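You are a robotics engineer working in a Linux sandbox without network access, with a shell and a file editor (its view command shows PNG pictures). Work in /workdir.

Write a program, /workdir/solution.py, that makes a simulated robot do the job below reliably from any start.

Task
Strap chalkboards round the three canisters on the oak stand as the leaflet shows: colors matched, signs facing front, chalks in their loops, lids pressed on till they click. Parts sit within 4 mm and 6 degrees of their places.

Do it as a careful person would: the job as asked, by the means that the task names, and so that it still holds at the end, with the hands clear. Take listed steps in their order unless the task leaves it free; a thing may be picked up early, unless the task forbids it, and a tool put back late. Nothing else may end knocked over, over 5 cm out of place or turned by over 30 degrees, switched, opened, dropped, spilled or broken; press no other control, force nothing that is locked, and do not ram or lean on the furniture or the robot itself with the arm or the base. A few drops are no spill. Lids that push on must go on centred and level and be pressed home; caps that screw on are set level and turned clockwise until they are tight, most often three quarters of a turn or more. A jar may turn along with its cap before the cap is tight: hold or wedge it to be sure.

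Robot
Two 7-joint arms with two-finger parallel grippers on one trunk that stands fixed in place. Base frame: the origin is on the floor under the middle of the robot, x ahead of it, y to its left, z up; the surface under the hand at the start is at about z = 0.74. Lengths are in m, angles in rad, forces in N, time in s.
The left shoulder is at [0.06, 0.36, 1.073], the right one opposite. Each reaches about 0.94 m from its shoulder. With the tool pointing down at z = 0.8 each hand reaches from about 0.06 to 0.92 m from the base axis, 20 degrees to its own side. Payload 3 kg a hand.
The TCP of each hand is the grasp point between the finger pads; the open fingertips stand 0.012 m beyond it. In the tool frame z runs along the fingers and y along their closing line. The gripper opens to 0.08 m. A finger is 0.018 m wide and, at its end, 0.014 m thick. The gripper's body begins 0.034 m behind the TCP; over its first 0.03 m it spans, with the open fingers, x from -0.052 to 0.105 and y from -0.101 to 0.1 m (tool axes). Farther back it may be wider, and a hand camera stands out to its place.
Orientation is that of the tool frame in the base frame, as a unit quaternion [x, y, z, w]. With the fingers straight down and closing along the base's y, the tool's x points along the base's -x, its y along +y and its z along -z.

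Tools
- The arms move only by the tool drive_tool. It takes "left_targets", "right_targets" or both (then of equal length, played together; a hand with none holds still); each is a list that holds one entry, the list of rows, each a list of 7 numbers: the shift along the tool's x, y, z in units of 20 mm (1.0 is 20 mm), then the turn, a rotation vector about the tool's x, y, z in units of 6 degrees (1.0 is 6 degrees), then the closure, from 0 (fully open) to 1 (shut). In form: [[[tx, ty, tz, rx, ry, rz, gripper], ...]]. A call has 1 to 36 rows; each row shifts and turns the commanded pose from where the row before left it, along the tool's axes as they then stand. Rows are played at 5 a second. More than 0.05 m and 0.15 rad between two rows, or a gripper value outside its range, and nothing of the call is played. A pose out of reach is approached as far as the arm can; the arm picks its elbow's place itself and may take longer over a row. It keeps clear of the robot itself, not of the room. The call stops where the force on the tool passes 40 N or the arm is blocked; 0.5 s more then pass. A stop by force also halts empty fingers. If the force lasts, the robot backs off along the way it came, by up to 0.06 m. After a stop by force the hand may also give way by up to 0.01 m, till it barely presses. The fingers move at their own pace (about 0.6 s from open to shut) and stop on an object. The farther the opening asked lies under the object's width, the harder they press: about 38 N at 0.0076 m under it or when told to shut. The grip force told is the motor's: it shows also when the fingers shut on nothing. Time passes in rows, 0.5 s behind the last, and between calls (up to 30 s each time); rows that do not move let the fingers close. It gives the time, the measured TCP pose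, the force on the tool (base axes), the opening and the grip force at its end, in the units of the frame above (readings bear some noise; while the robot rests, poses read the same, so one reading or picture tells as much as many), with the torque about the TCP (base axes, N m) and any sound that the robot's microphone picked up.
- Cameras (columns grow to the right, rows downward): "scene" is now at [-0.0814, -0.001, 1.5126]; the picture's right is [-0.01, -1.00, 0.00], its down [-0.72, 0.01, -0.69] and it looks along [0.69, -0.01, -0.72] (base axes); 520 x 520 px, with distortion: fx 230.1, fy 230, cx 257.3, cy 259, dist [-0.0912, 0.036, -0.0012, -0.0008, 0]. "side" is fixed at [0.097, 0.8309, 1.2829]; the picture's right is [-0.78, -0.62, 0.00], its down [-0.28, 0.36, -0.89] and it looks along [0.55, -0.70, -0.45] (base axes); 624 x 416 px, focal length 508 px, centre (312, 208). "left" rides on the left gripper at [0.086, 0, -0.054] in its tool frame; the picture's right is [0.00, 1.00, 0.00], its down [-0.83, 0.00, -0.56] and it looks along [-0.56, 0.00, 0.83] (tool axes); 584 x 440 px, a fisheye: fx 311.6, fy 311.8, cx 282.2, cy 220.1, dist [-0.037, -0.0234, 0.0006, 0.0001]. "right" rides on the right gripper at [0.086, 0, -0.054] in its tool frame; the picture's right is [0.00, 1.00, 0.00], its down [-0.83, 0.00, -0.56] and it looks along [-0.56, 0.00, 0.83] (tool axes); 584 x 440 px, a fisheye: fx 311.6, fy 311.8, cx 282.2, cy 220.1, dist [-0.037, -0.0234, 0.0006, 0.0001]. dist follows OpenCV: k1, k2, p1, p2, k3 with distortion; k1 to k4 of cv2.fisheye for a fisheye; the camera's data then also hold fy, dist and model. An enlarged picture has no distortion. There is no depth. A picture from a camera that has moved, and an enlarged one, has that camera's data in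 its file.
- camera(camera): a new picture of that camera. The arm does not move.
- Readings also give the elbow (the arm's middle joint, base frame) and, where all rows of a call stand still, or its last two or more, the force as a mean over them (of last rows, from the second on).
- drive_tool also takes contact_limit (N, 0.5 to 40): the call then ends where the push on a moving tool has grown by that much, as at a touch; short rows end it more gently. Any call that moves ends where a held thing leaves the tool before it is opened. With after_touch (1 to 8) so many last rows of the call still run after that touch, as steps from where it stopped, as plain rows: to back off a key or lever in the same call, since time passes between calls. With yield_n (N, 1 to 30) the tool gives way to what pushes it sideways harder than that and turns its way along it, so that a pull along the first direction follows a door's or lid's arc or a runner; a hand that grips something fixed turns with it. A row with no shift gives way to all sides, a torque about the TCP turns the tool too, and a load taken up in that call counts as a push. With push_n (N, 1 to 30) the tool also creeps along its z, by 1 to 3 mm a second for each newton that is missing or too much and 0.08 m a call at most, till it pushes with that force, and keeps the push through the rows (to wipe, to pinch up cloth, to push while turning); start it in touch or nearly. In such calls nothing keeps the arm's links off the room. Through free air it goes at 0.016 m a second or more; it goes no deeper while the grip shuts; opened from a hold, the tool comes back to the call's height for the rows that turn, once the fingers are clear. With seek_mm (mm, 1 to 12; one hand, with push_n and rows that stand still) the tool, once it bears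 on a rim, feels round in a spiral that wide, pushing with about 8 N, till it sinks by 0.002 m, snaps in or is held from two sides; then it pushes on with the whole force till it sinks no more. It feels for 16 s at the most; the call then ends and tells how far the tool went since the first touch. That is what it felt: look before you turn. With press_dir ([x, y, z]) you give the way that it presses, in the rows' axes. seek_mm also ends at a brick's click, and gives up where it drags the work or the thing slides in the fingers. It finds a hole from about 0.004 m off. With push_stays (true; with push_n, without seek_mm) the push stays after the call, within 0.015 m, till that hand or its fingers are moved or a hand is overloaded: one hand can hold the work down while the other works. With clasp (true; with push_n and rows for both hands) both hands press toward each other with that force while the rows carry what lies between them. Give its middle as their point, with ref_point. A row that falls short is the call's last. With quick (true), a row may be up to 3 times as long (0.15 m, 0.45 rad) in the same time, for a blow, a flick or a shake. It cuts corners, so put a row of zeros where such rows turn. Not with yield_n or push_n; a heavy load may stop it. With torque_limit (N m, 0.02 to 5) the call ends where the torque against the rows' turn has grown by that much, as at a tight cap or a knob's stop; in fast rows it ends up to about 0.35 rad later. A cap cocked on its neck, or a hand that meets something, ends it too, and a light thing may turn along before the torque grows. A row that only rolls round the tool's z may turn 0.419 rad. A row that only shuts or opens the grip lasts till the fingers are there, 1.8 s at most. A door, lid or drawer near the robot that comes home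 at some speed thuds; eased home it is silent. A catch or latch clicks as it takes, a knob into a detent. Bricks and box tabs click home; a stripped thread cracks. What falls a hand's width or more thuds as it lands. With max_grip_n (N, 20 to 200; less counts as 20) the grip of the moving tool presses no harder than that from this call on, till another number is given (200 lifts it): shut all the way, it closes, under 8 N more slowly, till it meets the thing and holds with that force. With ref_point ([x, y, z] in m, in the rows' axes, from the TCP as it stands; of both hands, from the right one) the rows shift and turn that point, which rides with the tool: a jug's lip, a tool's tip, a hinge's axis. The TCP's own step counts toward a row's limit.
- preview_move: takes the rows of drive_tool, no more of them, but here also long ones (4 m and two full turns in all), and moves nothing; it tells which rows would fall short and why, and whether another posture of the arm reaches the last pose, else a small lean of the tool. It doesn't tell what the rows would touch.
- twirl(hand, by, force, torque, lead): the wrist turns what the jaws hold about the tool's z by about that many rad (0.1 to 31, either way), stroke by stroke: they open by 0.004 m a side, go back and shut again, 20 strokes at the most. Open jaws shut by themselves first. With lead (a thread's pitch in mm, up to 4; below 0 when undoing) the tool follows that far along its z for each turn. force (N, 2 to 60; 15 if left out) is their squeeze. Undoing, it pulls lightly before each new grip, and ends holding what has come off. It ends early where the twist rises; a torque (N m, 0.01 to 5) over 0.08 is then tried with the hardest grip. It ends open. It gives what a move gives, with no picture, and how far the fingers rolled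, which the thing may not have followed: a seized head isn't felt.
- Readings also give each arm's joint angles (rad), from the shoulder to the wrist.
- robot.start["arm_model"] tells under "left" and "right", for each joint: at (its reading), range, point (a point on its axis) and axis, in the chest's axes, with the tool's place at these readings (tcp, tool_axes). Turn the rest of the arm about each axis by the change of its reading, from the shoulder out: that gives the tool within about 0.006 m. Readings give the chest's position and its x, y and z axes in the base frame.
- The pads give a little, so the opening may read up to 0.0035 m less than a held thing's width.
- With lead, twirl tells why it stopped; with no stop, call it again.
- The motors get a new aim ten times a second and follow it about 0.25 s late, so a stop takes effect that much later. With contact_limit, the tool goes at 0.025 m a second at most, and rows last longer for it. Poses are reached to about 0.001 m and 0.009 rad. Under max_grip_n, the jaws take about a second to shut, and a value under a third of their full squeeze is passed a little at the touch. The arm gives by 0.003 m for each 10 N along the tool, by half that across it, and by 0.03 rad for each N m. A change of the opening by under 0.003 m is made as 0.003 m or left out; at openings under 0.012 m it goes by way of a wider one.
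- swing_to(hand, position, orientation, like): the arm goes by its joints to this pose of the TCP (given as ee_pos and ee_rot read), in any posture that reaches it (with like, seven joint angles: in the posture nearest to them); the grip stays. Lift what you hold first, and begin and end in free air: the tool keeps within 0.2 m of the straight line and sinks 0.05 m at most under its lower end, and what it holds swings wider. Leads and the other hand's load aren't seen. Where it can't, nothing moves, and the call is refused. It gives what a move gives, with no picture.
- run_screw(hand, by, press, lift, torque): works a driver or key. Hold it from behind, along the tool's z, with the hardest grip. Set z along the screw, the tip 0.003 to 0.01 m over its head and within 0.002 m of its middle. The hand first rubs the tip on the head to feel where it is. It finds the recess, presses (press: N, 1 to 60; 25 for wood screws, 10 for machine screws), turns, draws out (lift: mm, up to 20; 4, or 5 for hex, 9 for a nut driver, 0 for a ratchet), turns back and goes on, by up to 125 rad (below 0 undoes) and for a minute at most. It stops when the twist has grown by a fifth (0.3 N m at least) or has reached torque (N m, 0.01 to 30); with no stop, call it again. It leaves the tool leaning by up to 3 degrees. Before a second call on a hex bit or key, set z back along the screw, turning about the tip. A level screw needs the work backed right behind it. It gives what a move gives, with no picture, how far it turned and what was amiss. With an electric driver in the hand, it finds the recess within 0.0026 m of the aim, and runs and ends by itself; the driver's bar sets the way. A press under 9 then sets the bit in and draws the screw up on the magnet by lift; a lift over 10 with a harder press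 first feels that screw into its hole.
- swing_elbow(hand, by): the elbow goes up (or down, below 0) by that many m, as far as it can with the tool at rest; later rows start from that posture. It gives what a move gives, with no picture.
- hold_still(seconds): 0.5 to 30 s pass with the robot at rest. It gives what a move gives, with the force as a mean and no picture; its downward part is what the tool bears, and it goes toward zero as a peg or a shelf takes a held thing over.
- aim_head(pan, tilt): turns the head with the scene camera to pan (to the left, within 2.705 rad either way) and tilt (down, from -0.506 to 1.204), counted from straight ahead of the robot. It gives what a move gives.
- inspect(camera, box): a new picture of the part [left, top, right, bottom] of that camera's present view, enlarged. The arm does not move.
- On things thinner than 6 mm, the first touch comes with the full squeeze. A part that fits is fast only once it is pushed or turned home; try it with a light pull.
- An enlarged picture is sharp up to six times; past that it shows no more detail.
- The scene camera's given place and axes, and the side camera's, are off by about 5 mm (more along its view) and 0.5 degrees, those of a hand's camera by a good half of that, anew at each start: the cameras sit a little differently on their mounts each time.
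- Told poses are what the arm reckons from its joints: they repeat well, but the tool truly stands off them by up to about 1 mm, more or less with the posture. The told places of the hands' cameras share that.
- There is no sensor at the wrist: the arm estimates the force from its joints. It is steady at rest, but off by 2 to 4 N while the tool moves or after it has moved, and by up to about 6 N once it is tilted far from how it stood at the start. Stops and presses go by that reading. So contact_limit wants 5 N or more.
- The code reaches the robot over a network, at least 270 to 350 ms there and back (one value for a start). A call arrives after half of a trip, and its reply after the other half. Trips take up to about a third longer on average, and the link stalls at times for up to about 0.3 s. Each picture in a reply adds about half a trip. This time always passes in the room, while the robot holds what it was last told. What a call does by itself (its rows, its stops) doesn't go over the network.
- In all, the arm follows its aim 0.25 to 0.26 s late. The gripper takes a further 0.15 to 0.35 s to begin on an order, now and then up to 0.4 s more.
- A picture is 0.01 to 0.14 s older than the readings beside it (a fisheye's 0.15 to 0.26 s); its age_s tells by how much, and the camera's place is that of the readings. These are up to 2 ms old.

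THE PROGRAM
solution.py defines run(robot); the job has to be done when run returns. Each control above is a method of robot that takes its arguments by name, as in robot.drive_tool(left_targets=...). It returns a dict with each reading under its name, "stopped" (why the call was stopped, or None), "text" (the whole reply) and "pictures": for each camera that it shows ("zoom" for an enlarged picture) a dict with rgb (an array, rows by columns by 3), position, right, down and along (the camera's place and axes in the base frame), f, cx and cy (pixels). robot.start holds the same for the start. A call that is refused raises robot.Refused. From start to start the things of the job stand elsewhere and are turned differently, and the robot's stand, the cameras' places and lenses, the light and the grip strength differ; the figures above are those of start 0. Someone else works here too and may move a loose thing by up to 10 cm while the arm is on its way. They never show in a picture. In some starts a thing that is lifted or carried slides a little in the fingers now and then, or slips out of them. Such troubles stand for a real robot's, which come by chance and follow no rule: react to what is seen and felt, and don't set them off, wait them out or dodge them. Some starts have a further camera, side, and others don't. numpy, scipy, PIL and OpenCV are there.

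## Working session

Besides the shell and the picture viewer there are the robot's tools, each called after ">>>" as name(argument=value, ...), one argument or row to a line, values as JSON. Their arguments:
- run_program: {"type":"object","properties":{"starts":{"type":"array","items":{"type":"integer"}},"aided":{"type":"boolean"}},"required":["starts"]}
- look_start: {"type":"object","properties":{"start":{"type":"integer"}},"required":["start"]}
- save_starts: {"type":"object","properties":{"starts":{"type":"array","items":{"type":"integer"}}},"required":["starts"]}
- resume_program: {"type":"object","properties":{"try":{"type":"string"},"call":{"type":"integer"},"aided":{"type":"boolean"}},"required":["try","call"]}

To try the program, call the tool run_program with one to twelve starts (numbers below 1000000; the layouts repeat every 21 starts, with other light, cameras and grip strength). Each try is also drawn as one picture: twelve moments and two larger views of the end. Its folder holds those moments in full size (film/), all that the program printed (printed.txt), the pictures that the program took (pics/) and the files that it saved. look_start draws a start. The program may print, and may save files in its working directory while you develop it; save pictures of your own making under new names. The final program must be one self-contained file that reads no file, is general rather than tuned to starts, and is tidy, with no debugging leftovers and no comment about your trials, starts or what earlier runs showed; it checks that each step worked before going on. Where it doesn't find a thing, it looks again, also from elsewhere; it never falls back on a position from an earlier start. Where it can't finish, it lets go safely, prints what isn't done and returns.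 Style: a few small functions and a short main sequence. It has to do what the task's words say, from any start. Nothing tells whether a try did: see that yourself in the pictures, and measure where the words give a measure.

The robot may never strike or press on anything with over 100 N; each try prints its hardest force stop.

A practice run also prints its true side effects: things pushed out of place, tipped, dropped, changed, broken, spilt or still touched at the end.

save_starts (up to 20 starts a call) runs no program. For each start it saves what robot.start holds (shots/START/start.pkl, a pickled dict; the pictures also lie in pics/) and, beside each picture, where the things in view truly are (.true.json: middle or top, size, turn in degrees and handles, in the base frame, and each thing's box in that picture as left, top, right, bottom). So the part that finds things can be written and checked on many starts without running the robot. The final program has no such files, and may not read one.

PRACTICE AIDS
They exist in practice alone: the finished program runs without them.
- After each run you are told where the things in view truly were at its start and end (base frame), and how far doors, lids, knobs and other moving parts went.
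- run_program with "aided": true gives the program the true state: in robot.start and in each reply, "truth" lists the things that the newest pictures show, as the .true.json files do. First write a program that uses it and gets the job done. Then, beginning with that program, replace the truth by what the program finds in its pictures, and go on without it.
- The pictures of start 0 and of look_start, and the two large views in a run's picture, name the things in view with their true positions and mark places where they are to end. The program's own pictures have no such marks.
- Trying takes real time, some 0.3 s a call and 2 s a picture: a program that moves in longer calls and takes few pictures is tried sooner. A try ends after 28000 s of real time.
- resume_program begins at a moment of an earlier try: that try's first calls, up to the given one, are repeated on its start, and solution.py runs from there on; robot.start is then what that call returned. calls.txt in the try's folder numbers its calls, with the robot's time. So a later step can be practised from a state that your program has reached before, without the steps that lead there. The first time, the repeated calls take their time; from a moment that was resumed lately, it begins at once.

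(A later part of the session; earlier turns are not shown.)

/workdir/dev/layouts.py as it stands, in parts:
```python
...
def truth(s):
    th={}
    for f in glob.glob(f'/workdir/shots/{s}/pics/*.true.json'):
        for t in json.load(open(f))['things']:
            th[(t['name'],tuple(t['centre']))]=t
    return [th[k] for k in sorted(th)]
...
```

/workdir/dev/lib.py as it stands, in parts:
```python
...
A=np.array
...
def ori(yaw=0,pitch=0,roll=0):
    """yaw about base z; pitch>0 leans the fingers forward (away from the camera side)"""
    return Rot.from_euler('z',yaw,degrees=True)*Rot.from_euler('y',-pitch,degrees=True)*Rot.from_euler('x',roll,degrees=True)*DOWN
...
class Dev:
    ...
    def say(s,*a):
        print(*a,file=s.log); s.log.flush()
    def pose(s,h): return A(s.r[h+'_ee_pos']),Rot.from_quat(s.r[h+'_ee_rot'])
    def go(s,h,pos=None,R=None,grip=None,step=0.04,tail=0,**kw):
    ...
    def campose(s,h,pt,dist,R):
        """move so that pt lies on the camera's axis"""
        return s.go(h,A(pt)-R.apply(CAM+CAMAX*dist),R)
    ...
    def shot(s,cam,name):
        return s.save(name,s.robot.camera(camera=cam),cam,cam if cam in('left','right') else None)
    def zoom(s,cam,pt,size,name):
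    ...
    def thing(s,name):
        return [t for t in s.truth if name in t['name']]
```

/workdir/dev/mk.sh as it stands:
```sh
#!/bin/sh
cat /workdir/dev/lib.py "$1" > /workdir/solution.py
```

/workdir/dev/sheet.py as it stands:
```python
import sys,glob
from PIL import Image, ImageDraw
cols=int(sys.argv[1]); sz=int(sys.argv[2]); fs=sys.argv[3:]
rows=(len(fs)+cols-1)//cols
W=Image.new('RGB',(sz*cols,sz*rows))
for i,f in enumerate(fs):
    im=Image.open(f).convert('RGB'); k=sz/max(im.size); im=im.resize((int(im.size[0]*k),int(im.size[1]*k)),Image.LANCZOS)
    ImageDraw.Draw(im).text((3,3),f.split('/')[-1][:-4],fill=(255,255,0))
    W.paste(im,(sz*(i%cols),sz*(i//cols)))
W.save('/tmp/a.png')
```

View /tmp/a.png

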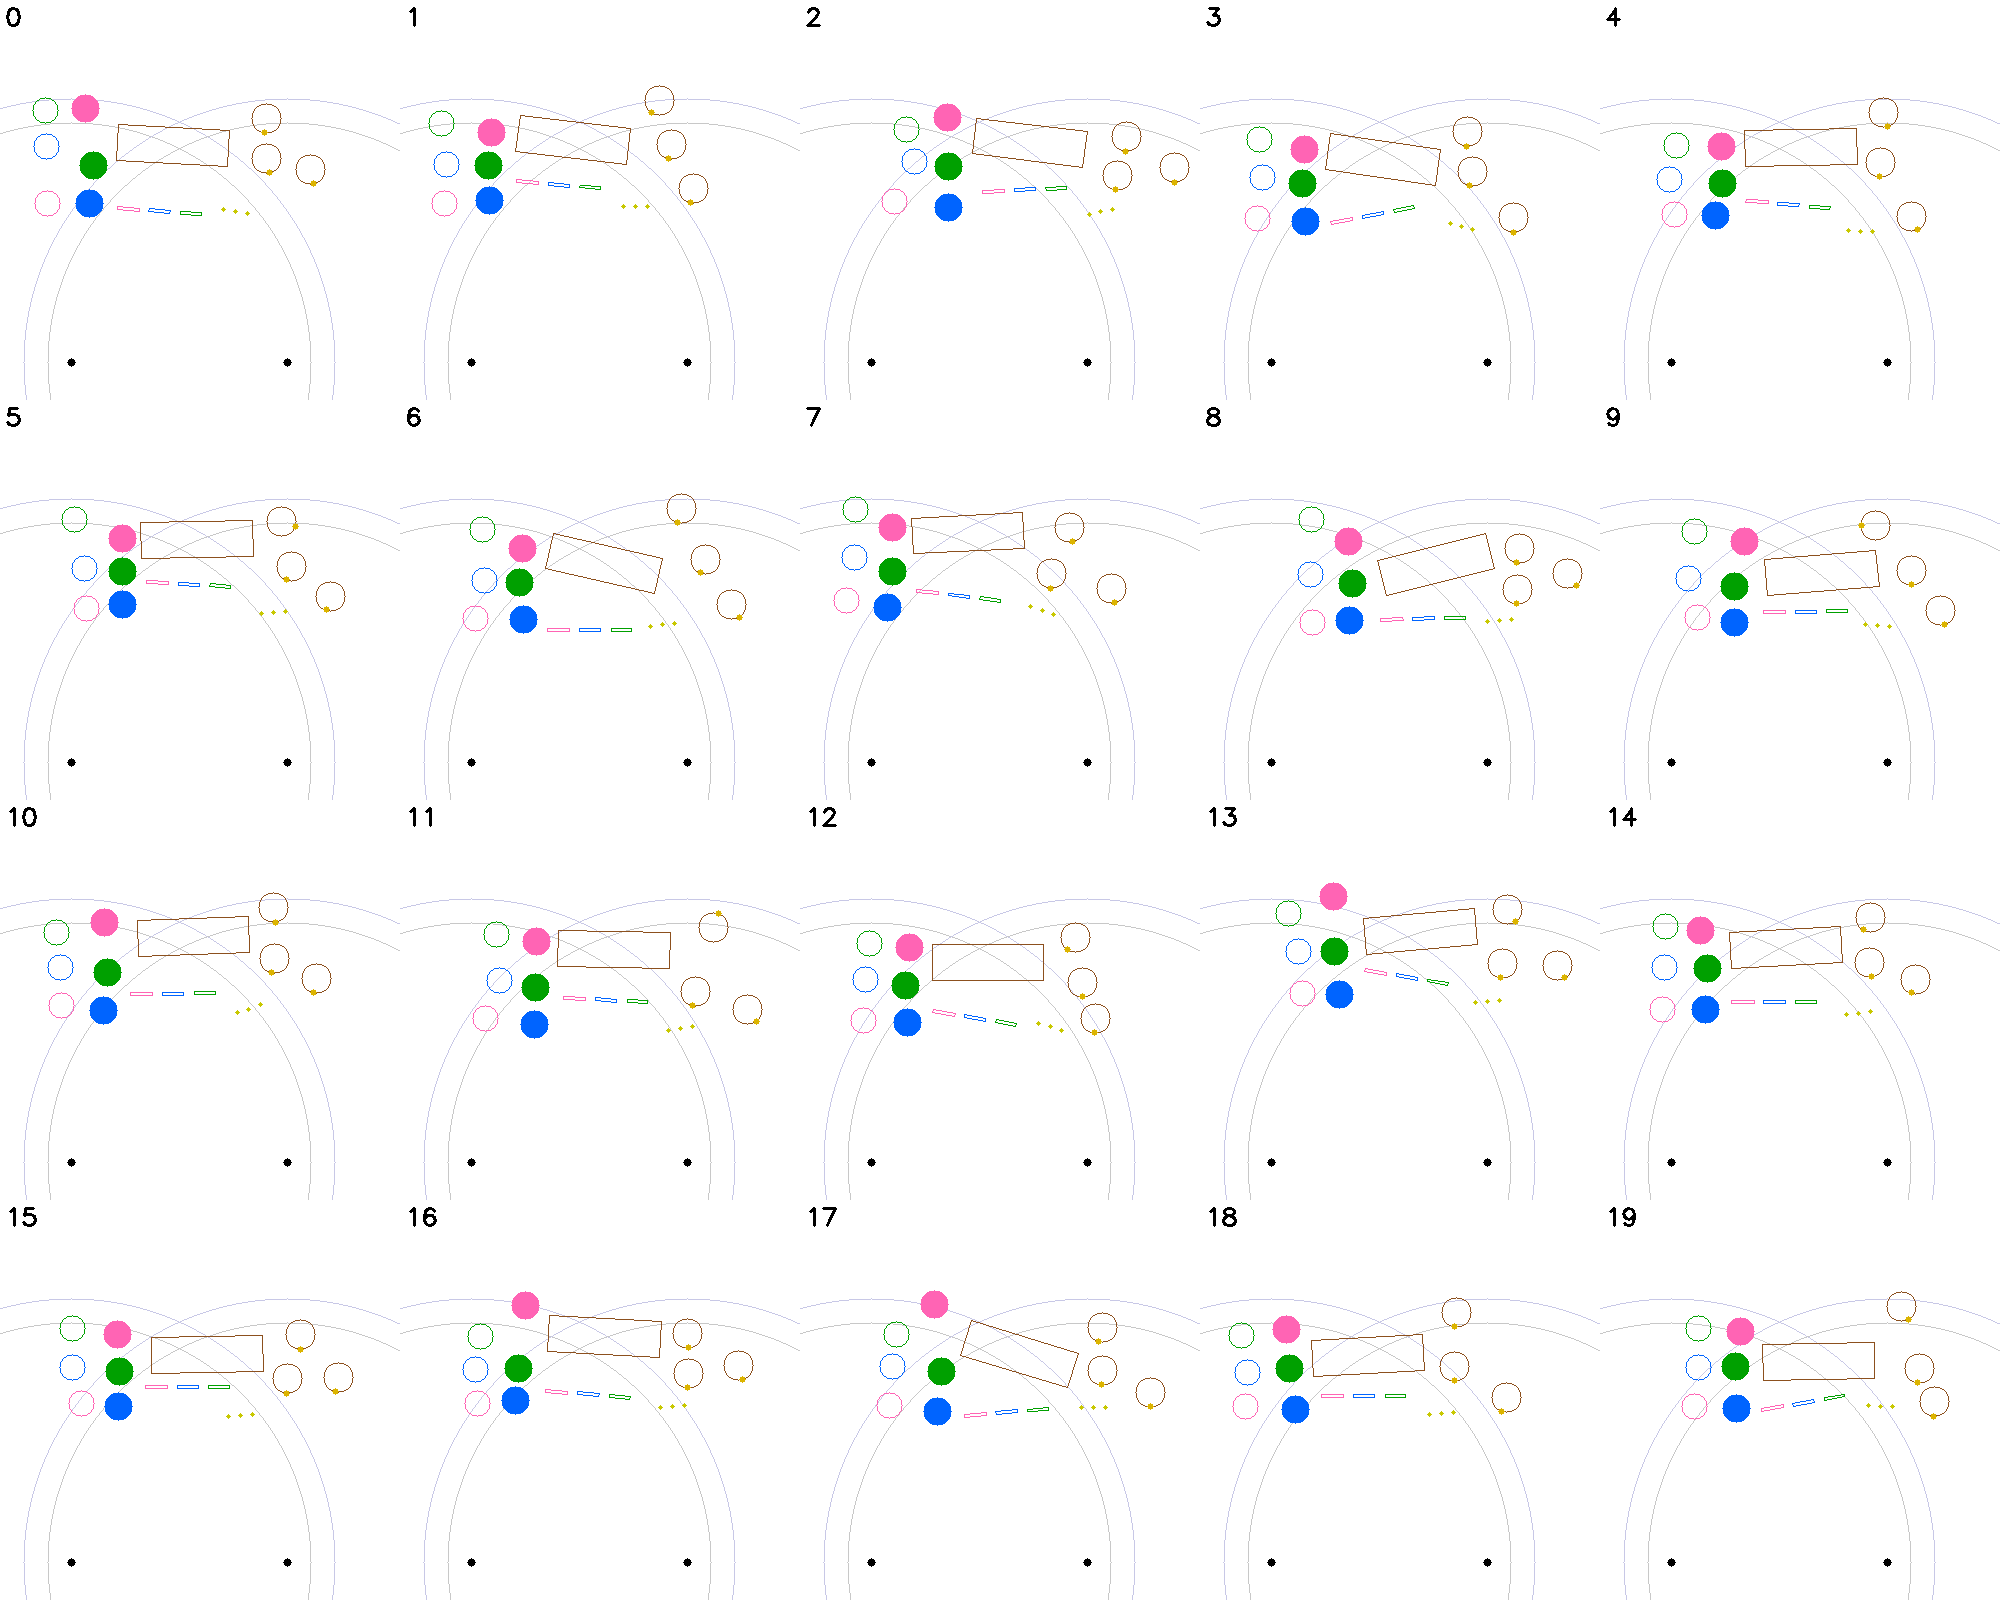

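>>> look_start(
  start=17,
)

```text
t: 0.0
left_ee_pos: [0.4818, 0.0578, 1.0443]
left_ee_rot: [0.0, 1.0, 0.0, 0.0]
left_contact_force: [0.0, 0.0, 0.0]
left_torque: [0.0, 0.0, 0.0]
left_finger_gap: 0.0799
left_grip_force: 0.0
left_joint angles: [0.513, -0.056, 0.108, 2.208, 0.007, 0.99, 0.616]
left_elbow: [0.111, 0.3211, 1.393]
right_ee_pos: [0.4153, -0.317, 1.0663]
right_ee_rot: [0.0, 1.0, 0.0, 0.0]
right_contact_force: [0.0, 0.0, 0.0]
right_torque: [0.0, 0.0, 0.0]
right_finger_gap: 0.0799
right_grip_force: 0.0
right_joint angles: [0.035, -0.593, 0.079, 2.653, 0.051, 1.082, 0.079]
right_elbow: [-0.0491, -0.357, 1.381]
chest position: [0.0, -0.0, 1.0729]
chest axes: [[1.0, 0.0, 0.0], [0.0, 1.0, 0.0], [0.0, 0.0, 1.0]]
head pan, tilt: [-0.094, 0.681]
pictures: runs/004_start17/pics/000_scene.png, runs/004_start17/pics/000_right.png, runs/004_start17/pics/000_left.png, runs/004_start17/pics/000_side.png
```

```bash
cd /workdir; ls; python3 dev/sheet.py 3 640 shots/17/pics/000_{scene,side,left}.png  shots/13/pics/000_{scene,side,right}.png
```

```text
dev
pics
runs
shots
solution.py
start0
summ.py
```

View /tmp/a.png

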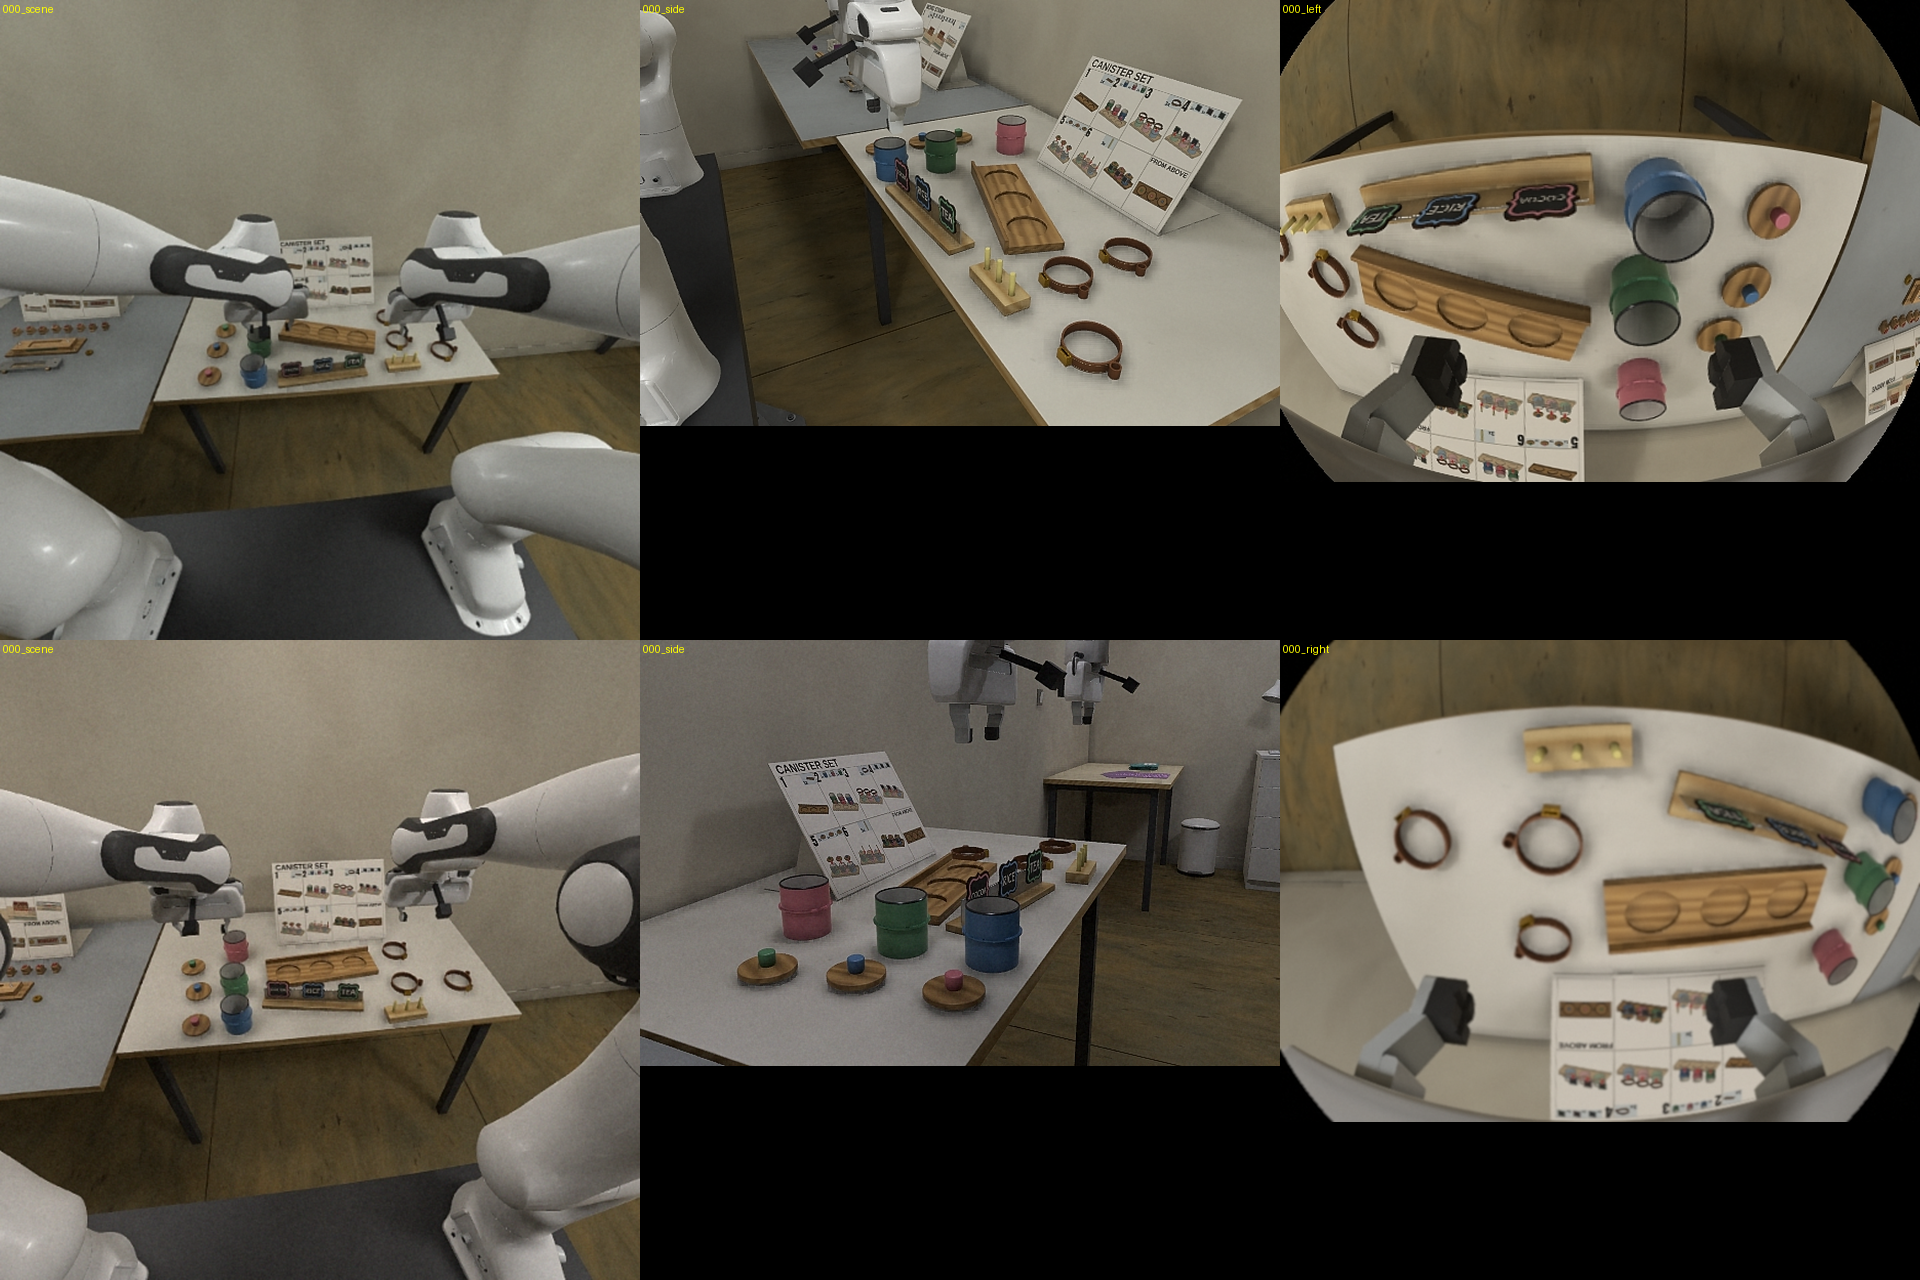

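```bash
cd /workdir; python3 dev/sheet.py 2 800 runs/004_start17/pics/000_{side,left}.png
```

```text
(no output)
```

View /tmp/a.png

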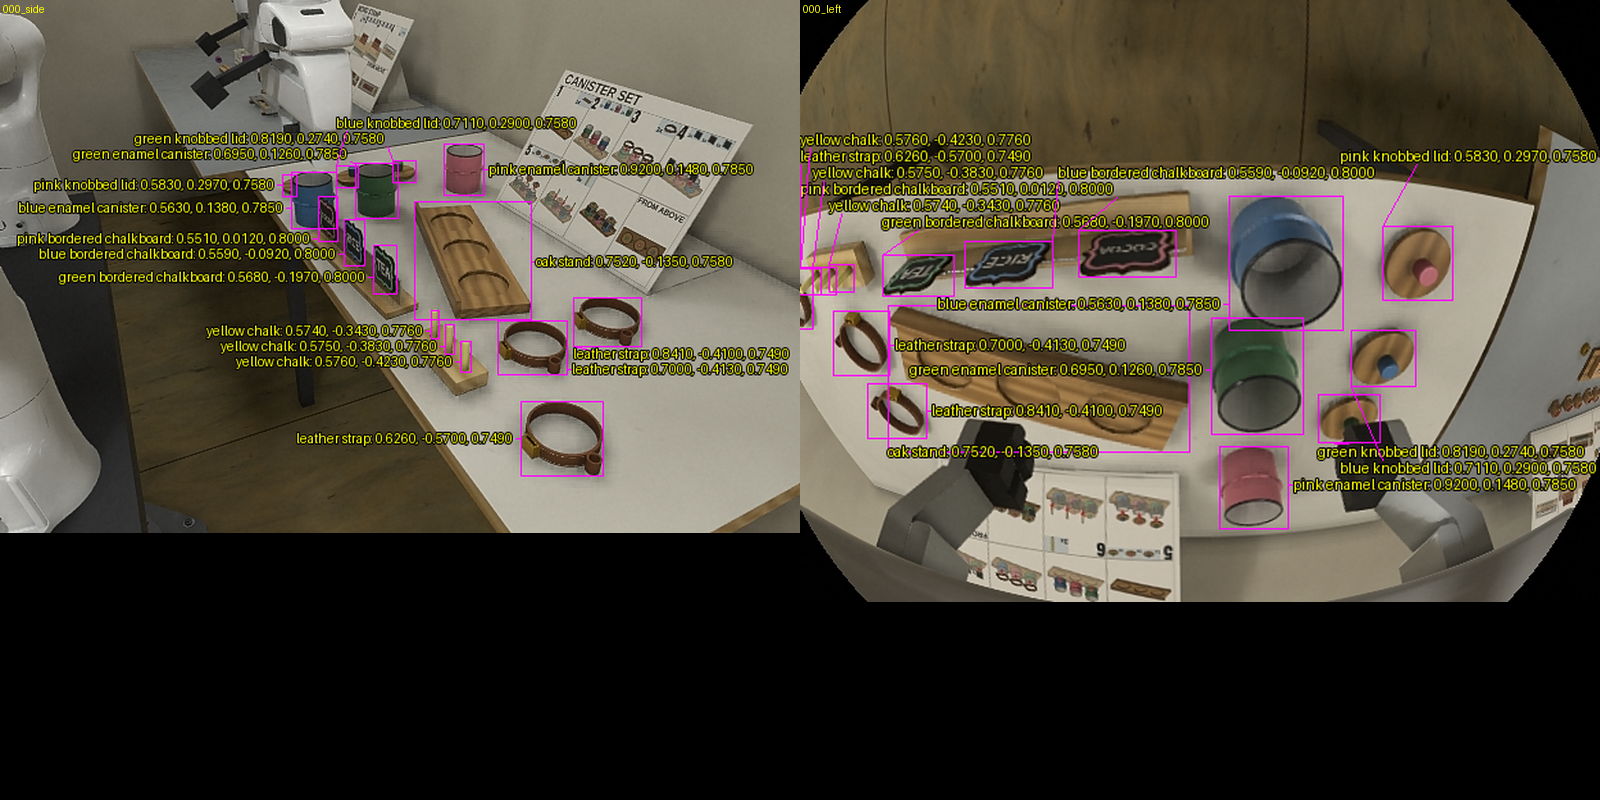

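```bash
cd /workdir; cat > dev/e2.py <<'E'
import time
def run(robot):
    d=Dev(robot); h='right'
    T=time.time()
    st=A(d.thing('stand')[0]['centre'])
    d.go('left',d.pose('left')[0]+[-0.1,0.15,0.05])
    d.go(h,[0.68,-0.15,0.92],ori(0,0))
    def raw(rows,**kw):
        p0,R0=d.pose(h)
        d.r=r=robot.drive_tool(right_targets=[[list(map(float,x)) for x in rows]],**kw)
        p1,R1=d.pose(h)
        d.say('raw',np.round(np.sum(rows,0)[:3]*20,2),np.round(np.sum(rows,0)[3:6]*6,2),len(rows),'moved',np.round(R0.inv().apply(p1-p0)*1e3,1),np.round(np.degrees((R0.inv()*R1).as_rotvec()),2),r['right_ee_pos'],r['right_contact_force'],r['t'])
    z=[0]*7
    raw([z]);raw([z]*3)
    for ax in range(3):
        for v in (0.015,0.015,0.015,0.015,0.05,0.05,-0.015,-0.015,-0.05,-0.05,0.25,-0.25):
            x=list(z); x[ax]=v; raw([x])
    for v in (0.05,0.05,0.05,-0.05,-0.05,-0.05):
        x=list(z); x[4]=v; raw([x])
    for i in range(6): raw([[0,0,0.1,0,0,0,0]]*4)
    for i in range(3): raw([[0,0,-0.4,0,0,0,0]]*2)
    d.say('real',time.time()-T)
    tgt=A([0.74,-0.18,0.75])
    i=0
    for yaw,pit,roll,dist in [(0,0,0,.22),(30,0,0,.22),(60,0,0,.2),(90,0,0,.22),(120,0,0,.22),(150,0,0,.2),(180,0,0,.22),(180,-20,0,.25),(135,-15,10,.3),(90,0,-15,.25),(45,-15,0,.25),(0,-20,0,.28),(0,15,0,.28),(-40,0,0,.25),(0,0,0,.32)]:
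        d.campose(h,tgt,dist,ori(yaw,pit,roll)); d.go(h,tail=1)
        d.shot(h,'f%02d'%i); d.zoom(h,tgt,0.2,'z%02d'%i); i+=1
    d.say('real',time.time()-T)
    d.go(h,[0.62,-0.48,0.86],ori(0,0))
    for g in (0,0.5,1):
        d.go(h,grip=g,tail=4)
        d.shot(h,'g%.1f'%g)
        p,R=d.pose(h)
        d.zoom(h,p,0.13 if g==0 else 0.09 if g<1 else 0.05,'gz%.1f'%g)
    d.say('real',time.time()-T)
E
dev/mk.sh dev/e2.py
```

```text
(no output)
```

>>> run_program(
  starts=[0],
  aided=true,
)

```text
start 0: the program ran to its end; ended at 153 s after 125 calls; force stops 0; side effects: none; picture: runs/005_start0/film.png
truly, at the start (base frame, m): oak stand middle [0.781, 0.02, 0.758], turned -93.0 degrees; green enamel canister middle [0.716, 0.286, 0.785], turned -95.0 degrees; leather strap middle [0.872, -0.291, 0.749], turned -96.0 degrees; green bordered chalkboard middle [0.555, -0.04, 0.8], turned -95.0 degrees; yellow chalk middle [0.569, -0.149, 0.776], turned -101.0 degrees; pink enamel canister middle [0.906, 0.312, 0.785], turned -89.0 degrees; leather strap middle [0.737, -0.292, 0.749], turned -77.0 degrees; pink bordered chalkboard middle [0.571, 0.169, 0.8], turned -95.0 degrees; yellow chalk middle [0.561, -0.189, 0.776], turned -101.0 degrees; blue enamel canister middle [0.589, 0.299, 0.785], turned -86.0 degrees; leather strap middle [0.703, -0.439, 0.749], turned -79.0 degrees; blue bordered chalkboard middle [0.563, 0.065, 0.8], turned -95.0 degrees; yellow chalk middle [0.554, -0.228, 0.776], turned -101.0 degrees; green knobbed lid middle [0.897, 0.445, 0.758], turned -13.0 degrees; pink knobbed lid middle [0.587, 0.438, 0.758], turned 2.0 degrees; blue knobbed lid middle [0.778, 0.443, 0.758], turned -11.0 degrees
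truly, at the end (base frame, m): oak stand middle [0.781, 0.02, 0.758], turned -93.0 degrees; green enamel canister middle [0.716, 0.286, 0.785], turned -95.0 degrees; leather strap middle [0.872, -0.291, 0.749], turned -96.0 degrees; green bordered chalkboard middle [0.555, -0.04, 0.8], turned -95.0 degrees; yellow chalk middle [0.569, -0.149, 0.776], turned -101.0 degrees; pink enamel canister middle [0.906, 0.312, 0.785], turned -89.0 degrees; leather strap middle [0.737, -0.292, 0.749], turned -77.0 degrees; pink bordered chalkboard middle [0.571, 0.169, 0.8], turned -95.0 degrees; yellow chalk middle [0.561, -0.189, 0.776], turned -101.0 degrees; blue enamel canister middle [0.589, 0.299, 0.785], turned -86.0 degrees; leather strap middle [0.703, -0.439, 0.749], turned -79.0 degrees; blue bordered chalkboard middle [0.563, 0.065, 0.8], turned -95.0 degrees; yellow chalk middle [0.554, -0.228, 0.776], turned -101.0 degrees; green knobbed lid middle [0.897, 0.445, 0.758], turned -13.0 degrees; pink knobbed lid middle [0.587, 0.438, 0.758], turned 2.0 degrees; blue knobbed lid middle [0.778, 0.443, 0.758], turned -11.0 degrees
```

```bash
cd /workdir; R=$(ls -d runs/*|tail -1); echo $R; grep -E '^(raw|real)' $R/log.txt | cut -c1-150;  grep -E '^go' $R/log.txt | cut -c1-110 | head -20; python3 dev/sheet.py 3 600 $R/g*.png
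```

```text
runs/005_start0
raw [0 0 0] [0 0 0] 1 moved [0.1 0.  0.5] [ 0.   -0.11  0.  ] [0.6797, -0.1506, 0.9204] [1.2, -0.5, -2.6] 4.9
raw [0 0 0] [0 0 0] 3 moved [-0.1  0.   0. ] [0. 0. 0.] [0.6798, -0.1506, 0.9204] [1.2, -0.7, -2.6] 6.4
raw [0.3 0.  0. ] [0. 0. 0.] 1 moved [0. 0. 0.] [0. 0. 0.] [0.6798, -0.1506, 0.9204] [1.1, -0.6, -2.5] 7.5
raw [0.3 0.  0. ] [0. 0. 0.] 1 moved [0. 0. 0.] [0. 0. 0.] [0.6798, -0.1506, 0.9204] [1.4, -0.6, -2.5] 8.6
raw [0.3 0.  0. ] [0. 0. 0.] 1 moved [ 1.   0.2 -0.1] [0. 0. 0.] [0.6788, -0.1504, 0.9205] [0.8, -0.3, -2.4] 9.7
raw [0.3 0.  0. ] [0. 0. 0.] 1 moved [-0.1 -0.1  0.1] [0. 0. 0.] [0.6789, -0.1505, 0.9204] [0.5, -0.3, -2.3] 10.7
raw [1. 0. 0.] [0. 0. 0.] 1 moved [1.3 0.  0. ] [0. 0. 0.] [0.6776, -0.1505, 0.9204] [0.7, 0.0, -2.5] 11.8
raw [1. 0. 0.] [0. 0. 0.] 1 moved [ 1.  -0.1  0.1] [0. 0. 0.] [0.6766, -0.1506, 0.9203] [0.6, 0.3, -2.1] 12.9
raw [-0.3  0.   0. ] [0. 0. 0.] 1 moved [-0.1  0.  -0.1] [0. 0. 0.] [0.6767, -0.1506, 0.9204] [0.7, 0.4, -1.9] 13.9
raw [-0.3  0.   0. ] [0. 0. 0.] 1 moved [0. 0. 0.] [0. 0. 0.] [0.6767, -0.1506, 0.9204] [0.9, 0.4, -2.0] 15.1
raw [-1.  0.  0.] [0. 0. 0.] 1 moved [-1.   0.1  0.1] [0. 0. 0.] [0.6777, -0.1505, 0.9203] [0.4, 0.4, -1.3] 16.1
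raw [-1.  0.  0.] [0. 0. 0.] 1 moved [-1.1 -0.1 -0.1] [0. 0. 0.] [0.6788, -0.1506, 0.9204] [-0.1, -0.1, -1.4] 17.2
raw [5. 0. 0.] [0. 0. 0.] 1 moved [4.5 0.2 0.1] [0. 0. 0.] [0.6743, -0.1504, 0.9203] [0.3, 0.3, -1.2] 18.3
raw [-5.  0.  0.] [0. 0. 0.] 1 moved [-4.8  0.1 -0.6] [0. 0. 0.] [0.6791, -0.1503, 0.9209] [0.4, 0.3, -1.5] 19.4
raw [0.  0.3 0. ] [0. 0. 0.] 1 moved [0.3 0.1 0.4] [0. 0. 0.] [0.6788, -0.1502, 0.9205] [0.4, 0.3, -1.4] 20.4
raw [0.  0.3 0. ] [0. 0. 0.] 1 moved [0. 0. 0.] [0. 0. 0.] [0.6788, -0.1502, 0.9205] [0.4, 0.4, -1.4] 21.5
raw [0.  0.3 0. ] [0. 0. 0.] 1 moved [0.1 1.3 0. ] [0. 0. 0.] [0.6787, -0.1489, 0.9205] [0.7, -0.2, -1.3] 22.6
raw [0.  0.3 0. ] [0. 0. 0.] 1 moved [ 0.  -0.1 -0.1] [0. 0. 0.] [0.6787, -0.149, 0.9206] [0.6, -0.1, -1.2] 23.6
raw [0. 1. 0.] [0. 0. 0.] 1 moved [-0.2  1.1  0.1] [0. 0. 0.] [0.6789, -0.1479, 0.9205] [0.8, 0.0, -1.3] 24.8
raw [0. 1. 0.] [0. 0. 0.] 1 moved [0. 1. 0.] [0. 0. 0.] [0.6789, -0.1469, 0.9205] [0.3, 0.0, -1.1] 25.8
raw [ 0.  -0.3  0. ] [0. 0. 0.] 1 moved [ 0.  -0.1  0. ] [0. 0. 0.] [0.6789, -0.147, 0.9205] [0.4, -0.1, -1.1] 26.9
raw [ 0.  -0.3  0. ] [0. 0. 0.] 1 moved [0. 0. 0.] [0. 0. 0.] [0.6789, -0.147, 0.9205] [0.2, -0.2, -1.1] 28.0
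raw [ 0. -1.  0.] [0. 0. 0.] 1 moved [ 0.  -1.1  0. ] [0. 0. 0.] [0.6789, -0.1481, 0.9205] [-0.2, -0.1, -0.9] 29.1
raw [ 0. -1.  0.] [0. 0. 0.] 1 moved [-0.1 -1.4 -0.1] [0. 0. 0.] [0.679, -0.1495, 0.9206] [-0.1, 0.3, -1.0] 30.2
raw [0. 5. 0.] [0. 0. 0.] 1 moved [-0.1  4.8  0. ] [0. 0. 0.] [0.6791, -0.1447, 0.9206] [-0.2, 0.1, -1.4] 31.3
raw [ 0. -5.  0.] [0. 0. 0.] 1 moved [ 0.4 -4.9 -0.1] [0. 0. 0.] [0.6787, -0.1496, 0.9207] [0.0, 0.8, -1.2] 32.4
raw [0.  0.  0.3] [0. 0. 0.] 1 moved [0.  0.  0.1] [0. 0. 0.] [0.6787, -0.1496, 0.9206] [0.0, 0.8, -1.2] 33.4
raw [0.  0.  0.3] [0. 0. 0.] 1 moved [0. 0. 0.] [0. 0. 0.] [0.6787, -0.1496, 0.9206] [-0.1, 0.8, -1.0] 34.5
raw [0.  0.  0.3] [0. 0. 0.] 1 moved [0.2 0.4 1.4] [0. 0. 0.] [0.6785, -0.1492, 0.9192] [0.1, 0.8, -0.9] 35.6
raw [0.  0.  0.3] [0. 0. 0.] 1 moved [ 0.   0.  -0.2] [0. 0. 0.] [0.6785, -0.1492, 0.9194] [-0.1, 0.9, -0.9] 36.7
raw [0. 0. 1.] [0. 0. 0.] 1 moved [-0.2 -0.2  1.1] [0. 0. 0.] [0.6787, -0.1494, 0.9183] [0.0, 1.0, -0.6] 37.8
raw [0. 0. 1.] [0. 0. 0.] 1 moved [ 0.  -0.1  0.9] [0. 0. 0.] [0.6787, -0.1495, 0.9174] [-0.2, 1.5, -0.7] 38.8
raw [ 0.   0.  -0.3] [0. 0. 0.] 1 moved [ 0.   0.  -0.1] [0. 0. 0.] [0.6787, -0.1495, 0.9175] [-0.2, 1.4, -0.7] 39.9
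raw [ 0.   0.  -0.3] [0. 0. 0.] 1 moved [0. 0. 0.] [0. 0. 0.] [0.6787, -0.1495, 0.9175] [-0.3, 1.6, -0.6] 41.1
raw [ 0.  0. -1.] [0. 0. 0.] 1 moved [ 0.1  0.2 -1. ] [0. 0. 0.] [0.6786, -0.1493, 0.9185] [-0.3, 1.4, -0.9] 42.2
raw [ 0.  0. -1.] [0. 0. 0.] 1 moved [-0.1  0.  -1. ] [0. 0. 0.] [0.6787, -0.1493, 0.9195] [0.0, 1.6, -1.1] 43.3
raw [0. 0. 5.] [0. 0. 0.] 1 moved [0.  0.1 5.1] [0. 0. 0.] [0.6787, -0.1492, 0.9144] [0.0, 1.0, -1.5] 44.4
raw [ 0.  0. -5.] [0. 0. 0.] 1 moved [ 0.   0.  -5.5] [0. 0. 0.] [0.6787, -0.1492, 0.9199] [0.8, 1.3, -1.5] 45.5
raw [0. 0. 0.] [0.  0.3 0. ] 1 moved [0.  0.  0.3] [0. 0. 0.] [0.6787, -0.1492, 0.9196] [0.8, 1.5, -1.4] 46.6
raw [0. 0. 0.] [0.  0.3 0. ] 1 moved [-0.1  0.   0.1] [0.   0.46 0.  ] [0.6788, -0.1492, 0.9195] [0.5, 1.0, -1.3] 47.7
raw [0. 0. 0.] [0.  0.3 0. ] 1 moved [0. 0. 0.] [0.   0.57 0.  ] [0.6788, -0.1492, 0.9195] [0.0, 0.8, -1.1] 48.8
raw [0. 0. 0.] [ 0.  -0.3  0. ] 1 moved [-0.2  0.1 -0.5] [ 0.   -0.57  0.  ] [0.679, -0.1491, 0.92] [-0.3, 0.5, -0.6] 49.9
raw [0. 0. 0.] [ 0.  -0.3  0. ] 1 moved [ 0.2 -0.1  0.3] [0. 0. 0.] [0.6788, -0.1492, 0.9197] [-0.4, 0.4, -0.4] 51.0
raw [0. 0. 0.] [ 0.  -0.3  0. ] 1 moved [ 0.1  0.  -0.2] [ 0.   -0.46  0.  ] [0.6787, -0.1492, 0.9199] [-0.5, 0.4, -0.3] 52.0
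raw [0. 0. 8.] [0. 0. 0.] 4 moved [0.1 0.2 8. ] [0. 0. 0.] [0.6786, -0.149, 0.9119] [-0.9, 1.1, -0.6] 53.7
raw [0. 0. 8.] [0. 0. 0.] 4 moved [-0.3  0.   7.9] [0. 0. 0.] [0.6789, -0.149, 0.904] [-1.3, 0.4, -0.1] 55.4
raw [0. 0. 8.] [0. 0. 0.] 4 moved [-0.2 -0.7  8.8] [0. 0. 0.] [0.6791, -0.1497, 0.8952] [0.0, 1.3, -0.7] 57.2
raw [0. 0. 8.] [0. 0. 0.] 4 moved [ 0.2 -0.1  7.5] [0. 0. 0.] [0.6789, -0.1498, 0.8877] [-0.6, 1.3, -1.0] 58.9
raw [0. 0. 8.] [0. 0. 0.] 4 moved [-0.1  0.3  8.3] [0. 0. 0.] [0.679, -0.1495, 0.8794] [0.5, 0.5, -0.6] 60.6
raw [0. 0. 8.] [0. 0. 0.] 4 moved [-0.3 -0.2  7.7] [0. 0. 0.] [0.6793, -0.1497, 0.8717] [-0.1, 0.9, -0.5] 62.4
raw [  0.   0. -16.] [0. 0. 0.] 2 moved [  0.    0.1 -16.4] [0. 0. 0.] [0.6793, -0.1496, 0.8881] [0.8, 0.8, 0.2] 63.6
raw [  0.   0. -16.] [0. 0. 0.] 2 moved [  0.2   0.3 -15.6] [0. 0. 0.] [0.6791, -0.1493, 0.9037] [0.9, 0.7, -1.3] 64.9
raw [  0.   0. -16.] [0. 0. 0.] 2 moved [  0.3   0.2 -16.3] [0. 0. 0.] [0.6788, -0.1491, 0.92] [0.7, 0.8, -1.1] 66.2
real 40.61092710494995
real 110.34706711769104
real 122.50582456588745
go left t 1.8 [0.4273 0.4589 1.0805] err mm [ 0.   0.2 -0.4] deg [-0.11 -0.11  0.  ] F [1.0, 0.3, -0.9] T [0.0
go right t 3.9 [ 0.68 -0.15  0.92] err mm [-0.2 -0.6  0.9] deg [0.   0.11 0.  ] F [1.1, -0.4, -1.7] T [0.15, 0
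go right t 67.5 [ 0.7023 -0.18    0.8779] err mm [ 0.9 -0.1 -0.2] deg [0.11 0.   0.  ] F [-1.4, 1.8, -0.9] T [
go right t 68.8 [ 0.7032 -0.1801  0.8777] err mm [-0.3  0.1 -0.1] deg [-0.11  0.    0.  ] F [-1.5, 1.6, -1.3] 
go right t 72.4 [ 0.7074 -0.1988  0.8779] err mm [-0.4  0.2  0.8] deg [-0.11 -0.03  0.13] F [1.5, 1.5, 0.1] T 
go right t 73.8 [ 0.707  -0.1986  0.8787] err mm [ 0.1 -0.8 -0.8] deg [ 0.   -0.   -0.22] F [1.5, 1.4, -0.1] T
go right t 77.2 [ 0.7268 -0.2029  0.8614] err mm [ 0.4 -0.   0.7] deg [0.24 0.27 0.1 ] F [-0.6, 1.5, -1.4] T [
go right t 78.5 [ 0.7272 -0.2029  0.8621] err mm [ 0.  -0.2  0.2] deg [-0.04 -0.16 -0.2 ] F [-0.3, 1.6, -1.6] 
go right t 82.1 [ 0.74   -0.2177  0.8779] err mm [ 0.1 -0.  -0.1] deg [0.   0.16 0.4 ] F [-0.8, -0.8, -0.4] T 
go right t 83.3 [ 0.7401 -0.2177  0.8778] err mm [0.  0.2 0. ] deg [ 0.08 -0.08 -0.24] F [-0.7, -1.0, -0.2] T 
go right t 86.8 [ 0.7588 -0.2126  0.8779] err mm [-0.1  0.1 -0.4] deg [-0.11 -0.2   0.16] F [-0.4, 0.2, -0.1] 
go right t 88.0 [ 0.7587 -0.2125  0.8775] err mm [ 0.   0.2 -0.1] deg [ 0.   -0.   -0.06] F [-0.4, 0.3, 0.1] T
go right t 91.4 [ 0.7629 -0.1932  0.8614] err mm [-0.9  0.6 -0.2] deg [-0.19  0.17  0.34] F [1.1, 1.0, -1.2] T
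go right t 92.8 [ 0.762  -0.1926  0.8612] err mm [ 0.2 -0.4  0. ] deg [-0.   -0.   -0.25] F [1.1, 1.3, -1.0] T
go right t 96.3 [ 0.7777 -0.18    0.8779] err mm [0.6 0.3 0.5] deg [ 0.11 -0.    0.11] F [0.2, 1.5, -1.8] T [-
go right t 97.6 [ 0.7783 -0.1797  0.8784] err mm [-0.1 -0.1 -0.1] deg [ 0.   -0.11 -0.23] F [0.0, 1.7, -1.3] T
go right t 100.9 [ 0.739  -0.18    0.9122] err mm [ 0.3 -0.3  0.3] deg [ 0.27 -0.15 -0.19] F [-0.6, 0.2, -0.4]
go right t 102.2 [ 0.7393 -0.1803  0.9125] err mm [ 0.2 -0.1 -0.5] deg [0.   0.23 0.  ] F [-0.6, 0.1, -0.8] T 
go right t 106.0 [ 0.7853 -0.1776  0.956 ] err mm [-0.5  0.7  0.1] deg [-0.15  0.08  0.03] F [0.6, -0.3, -0.6]
go right t 107.3 [ 0.7848 -0.1769  0.9561] err mm [ 0.1 -0.3 -0.2] deg [-0.04 -0.08  0.16] F [0.1, -0.2, -0.9]
```

View /tmp/a.png

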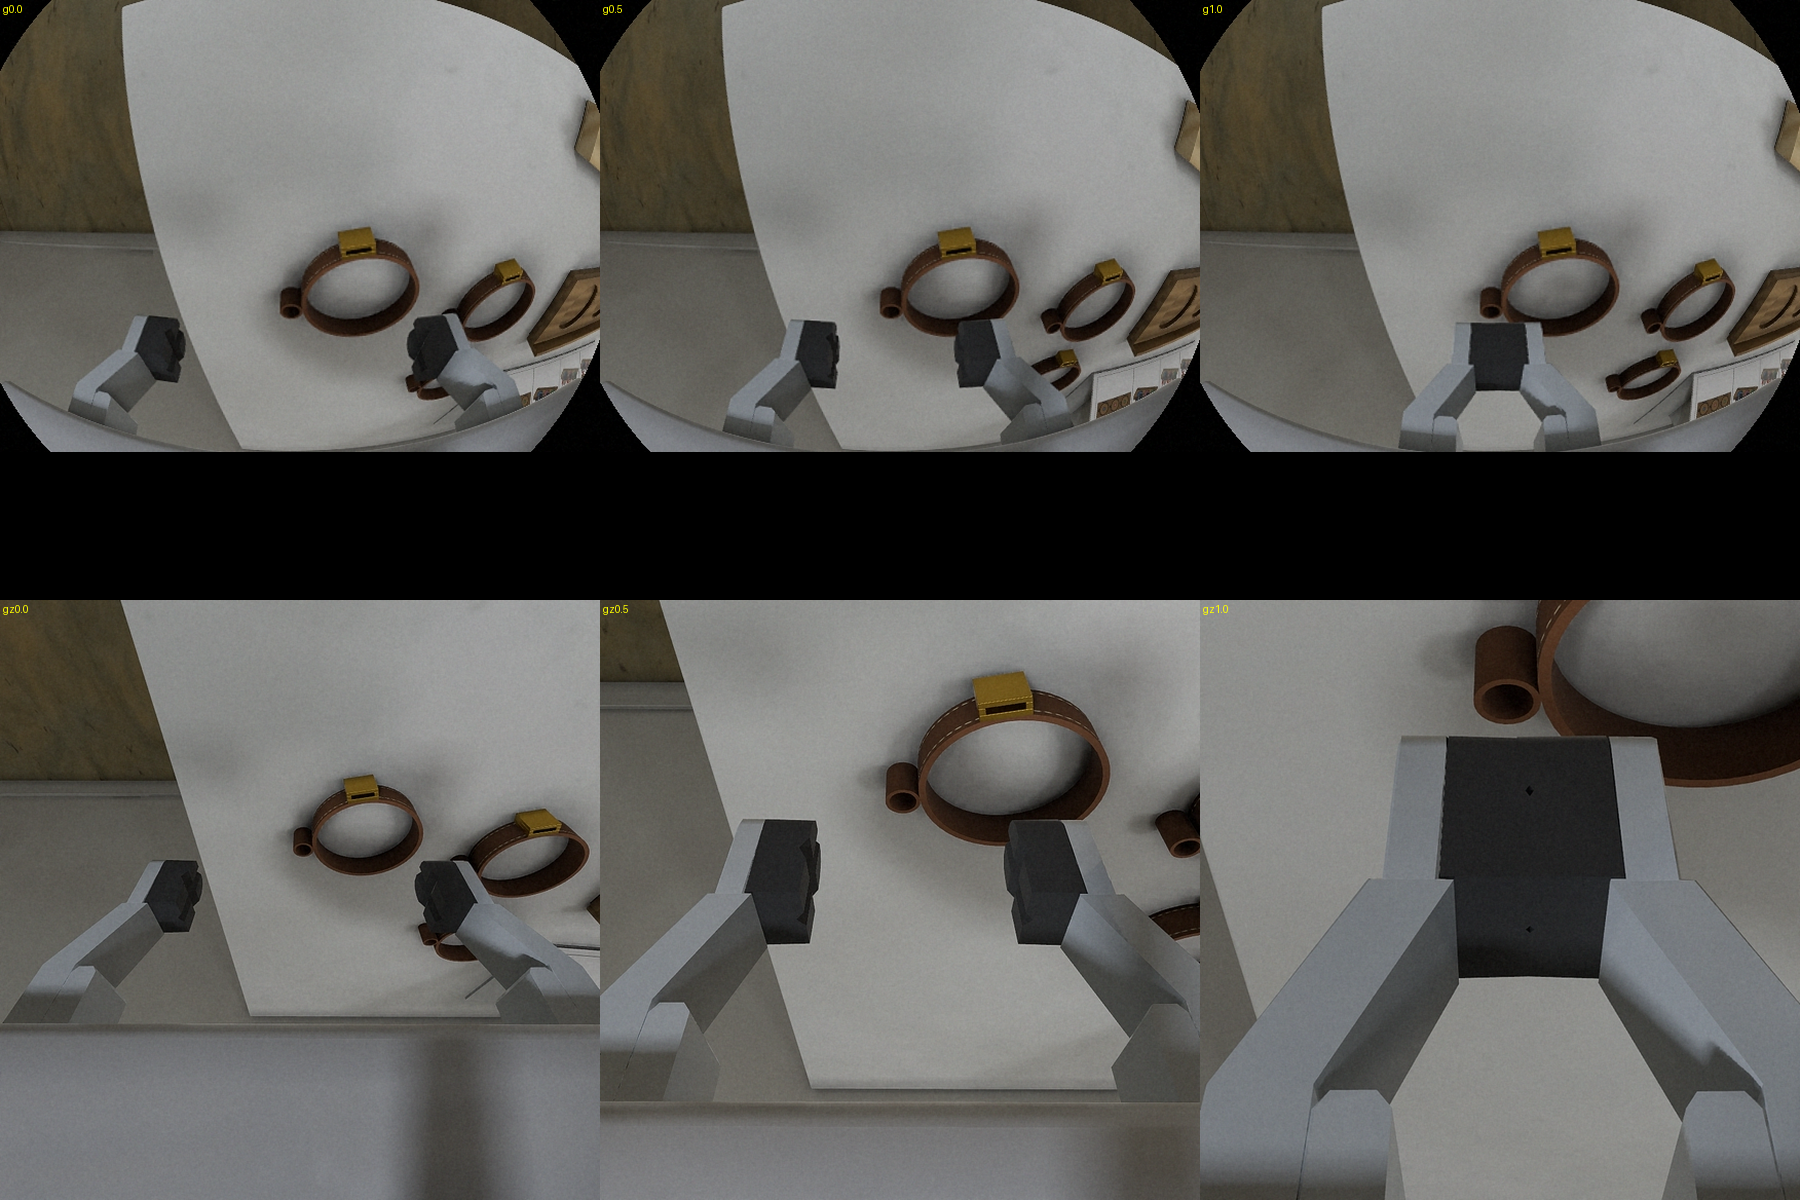

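```bash
cd /workdir
python3 dev/sheet.py 4 400 runs/005_start0/z0[0369].png runs/005_start0/z1[1-4].png
```

```text
(no output)
```

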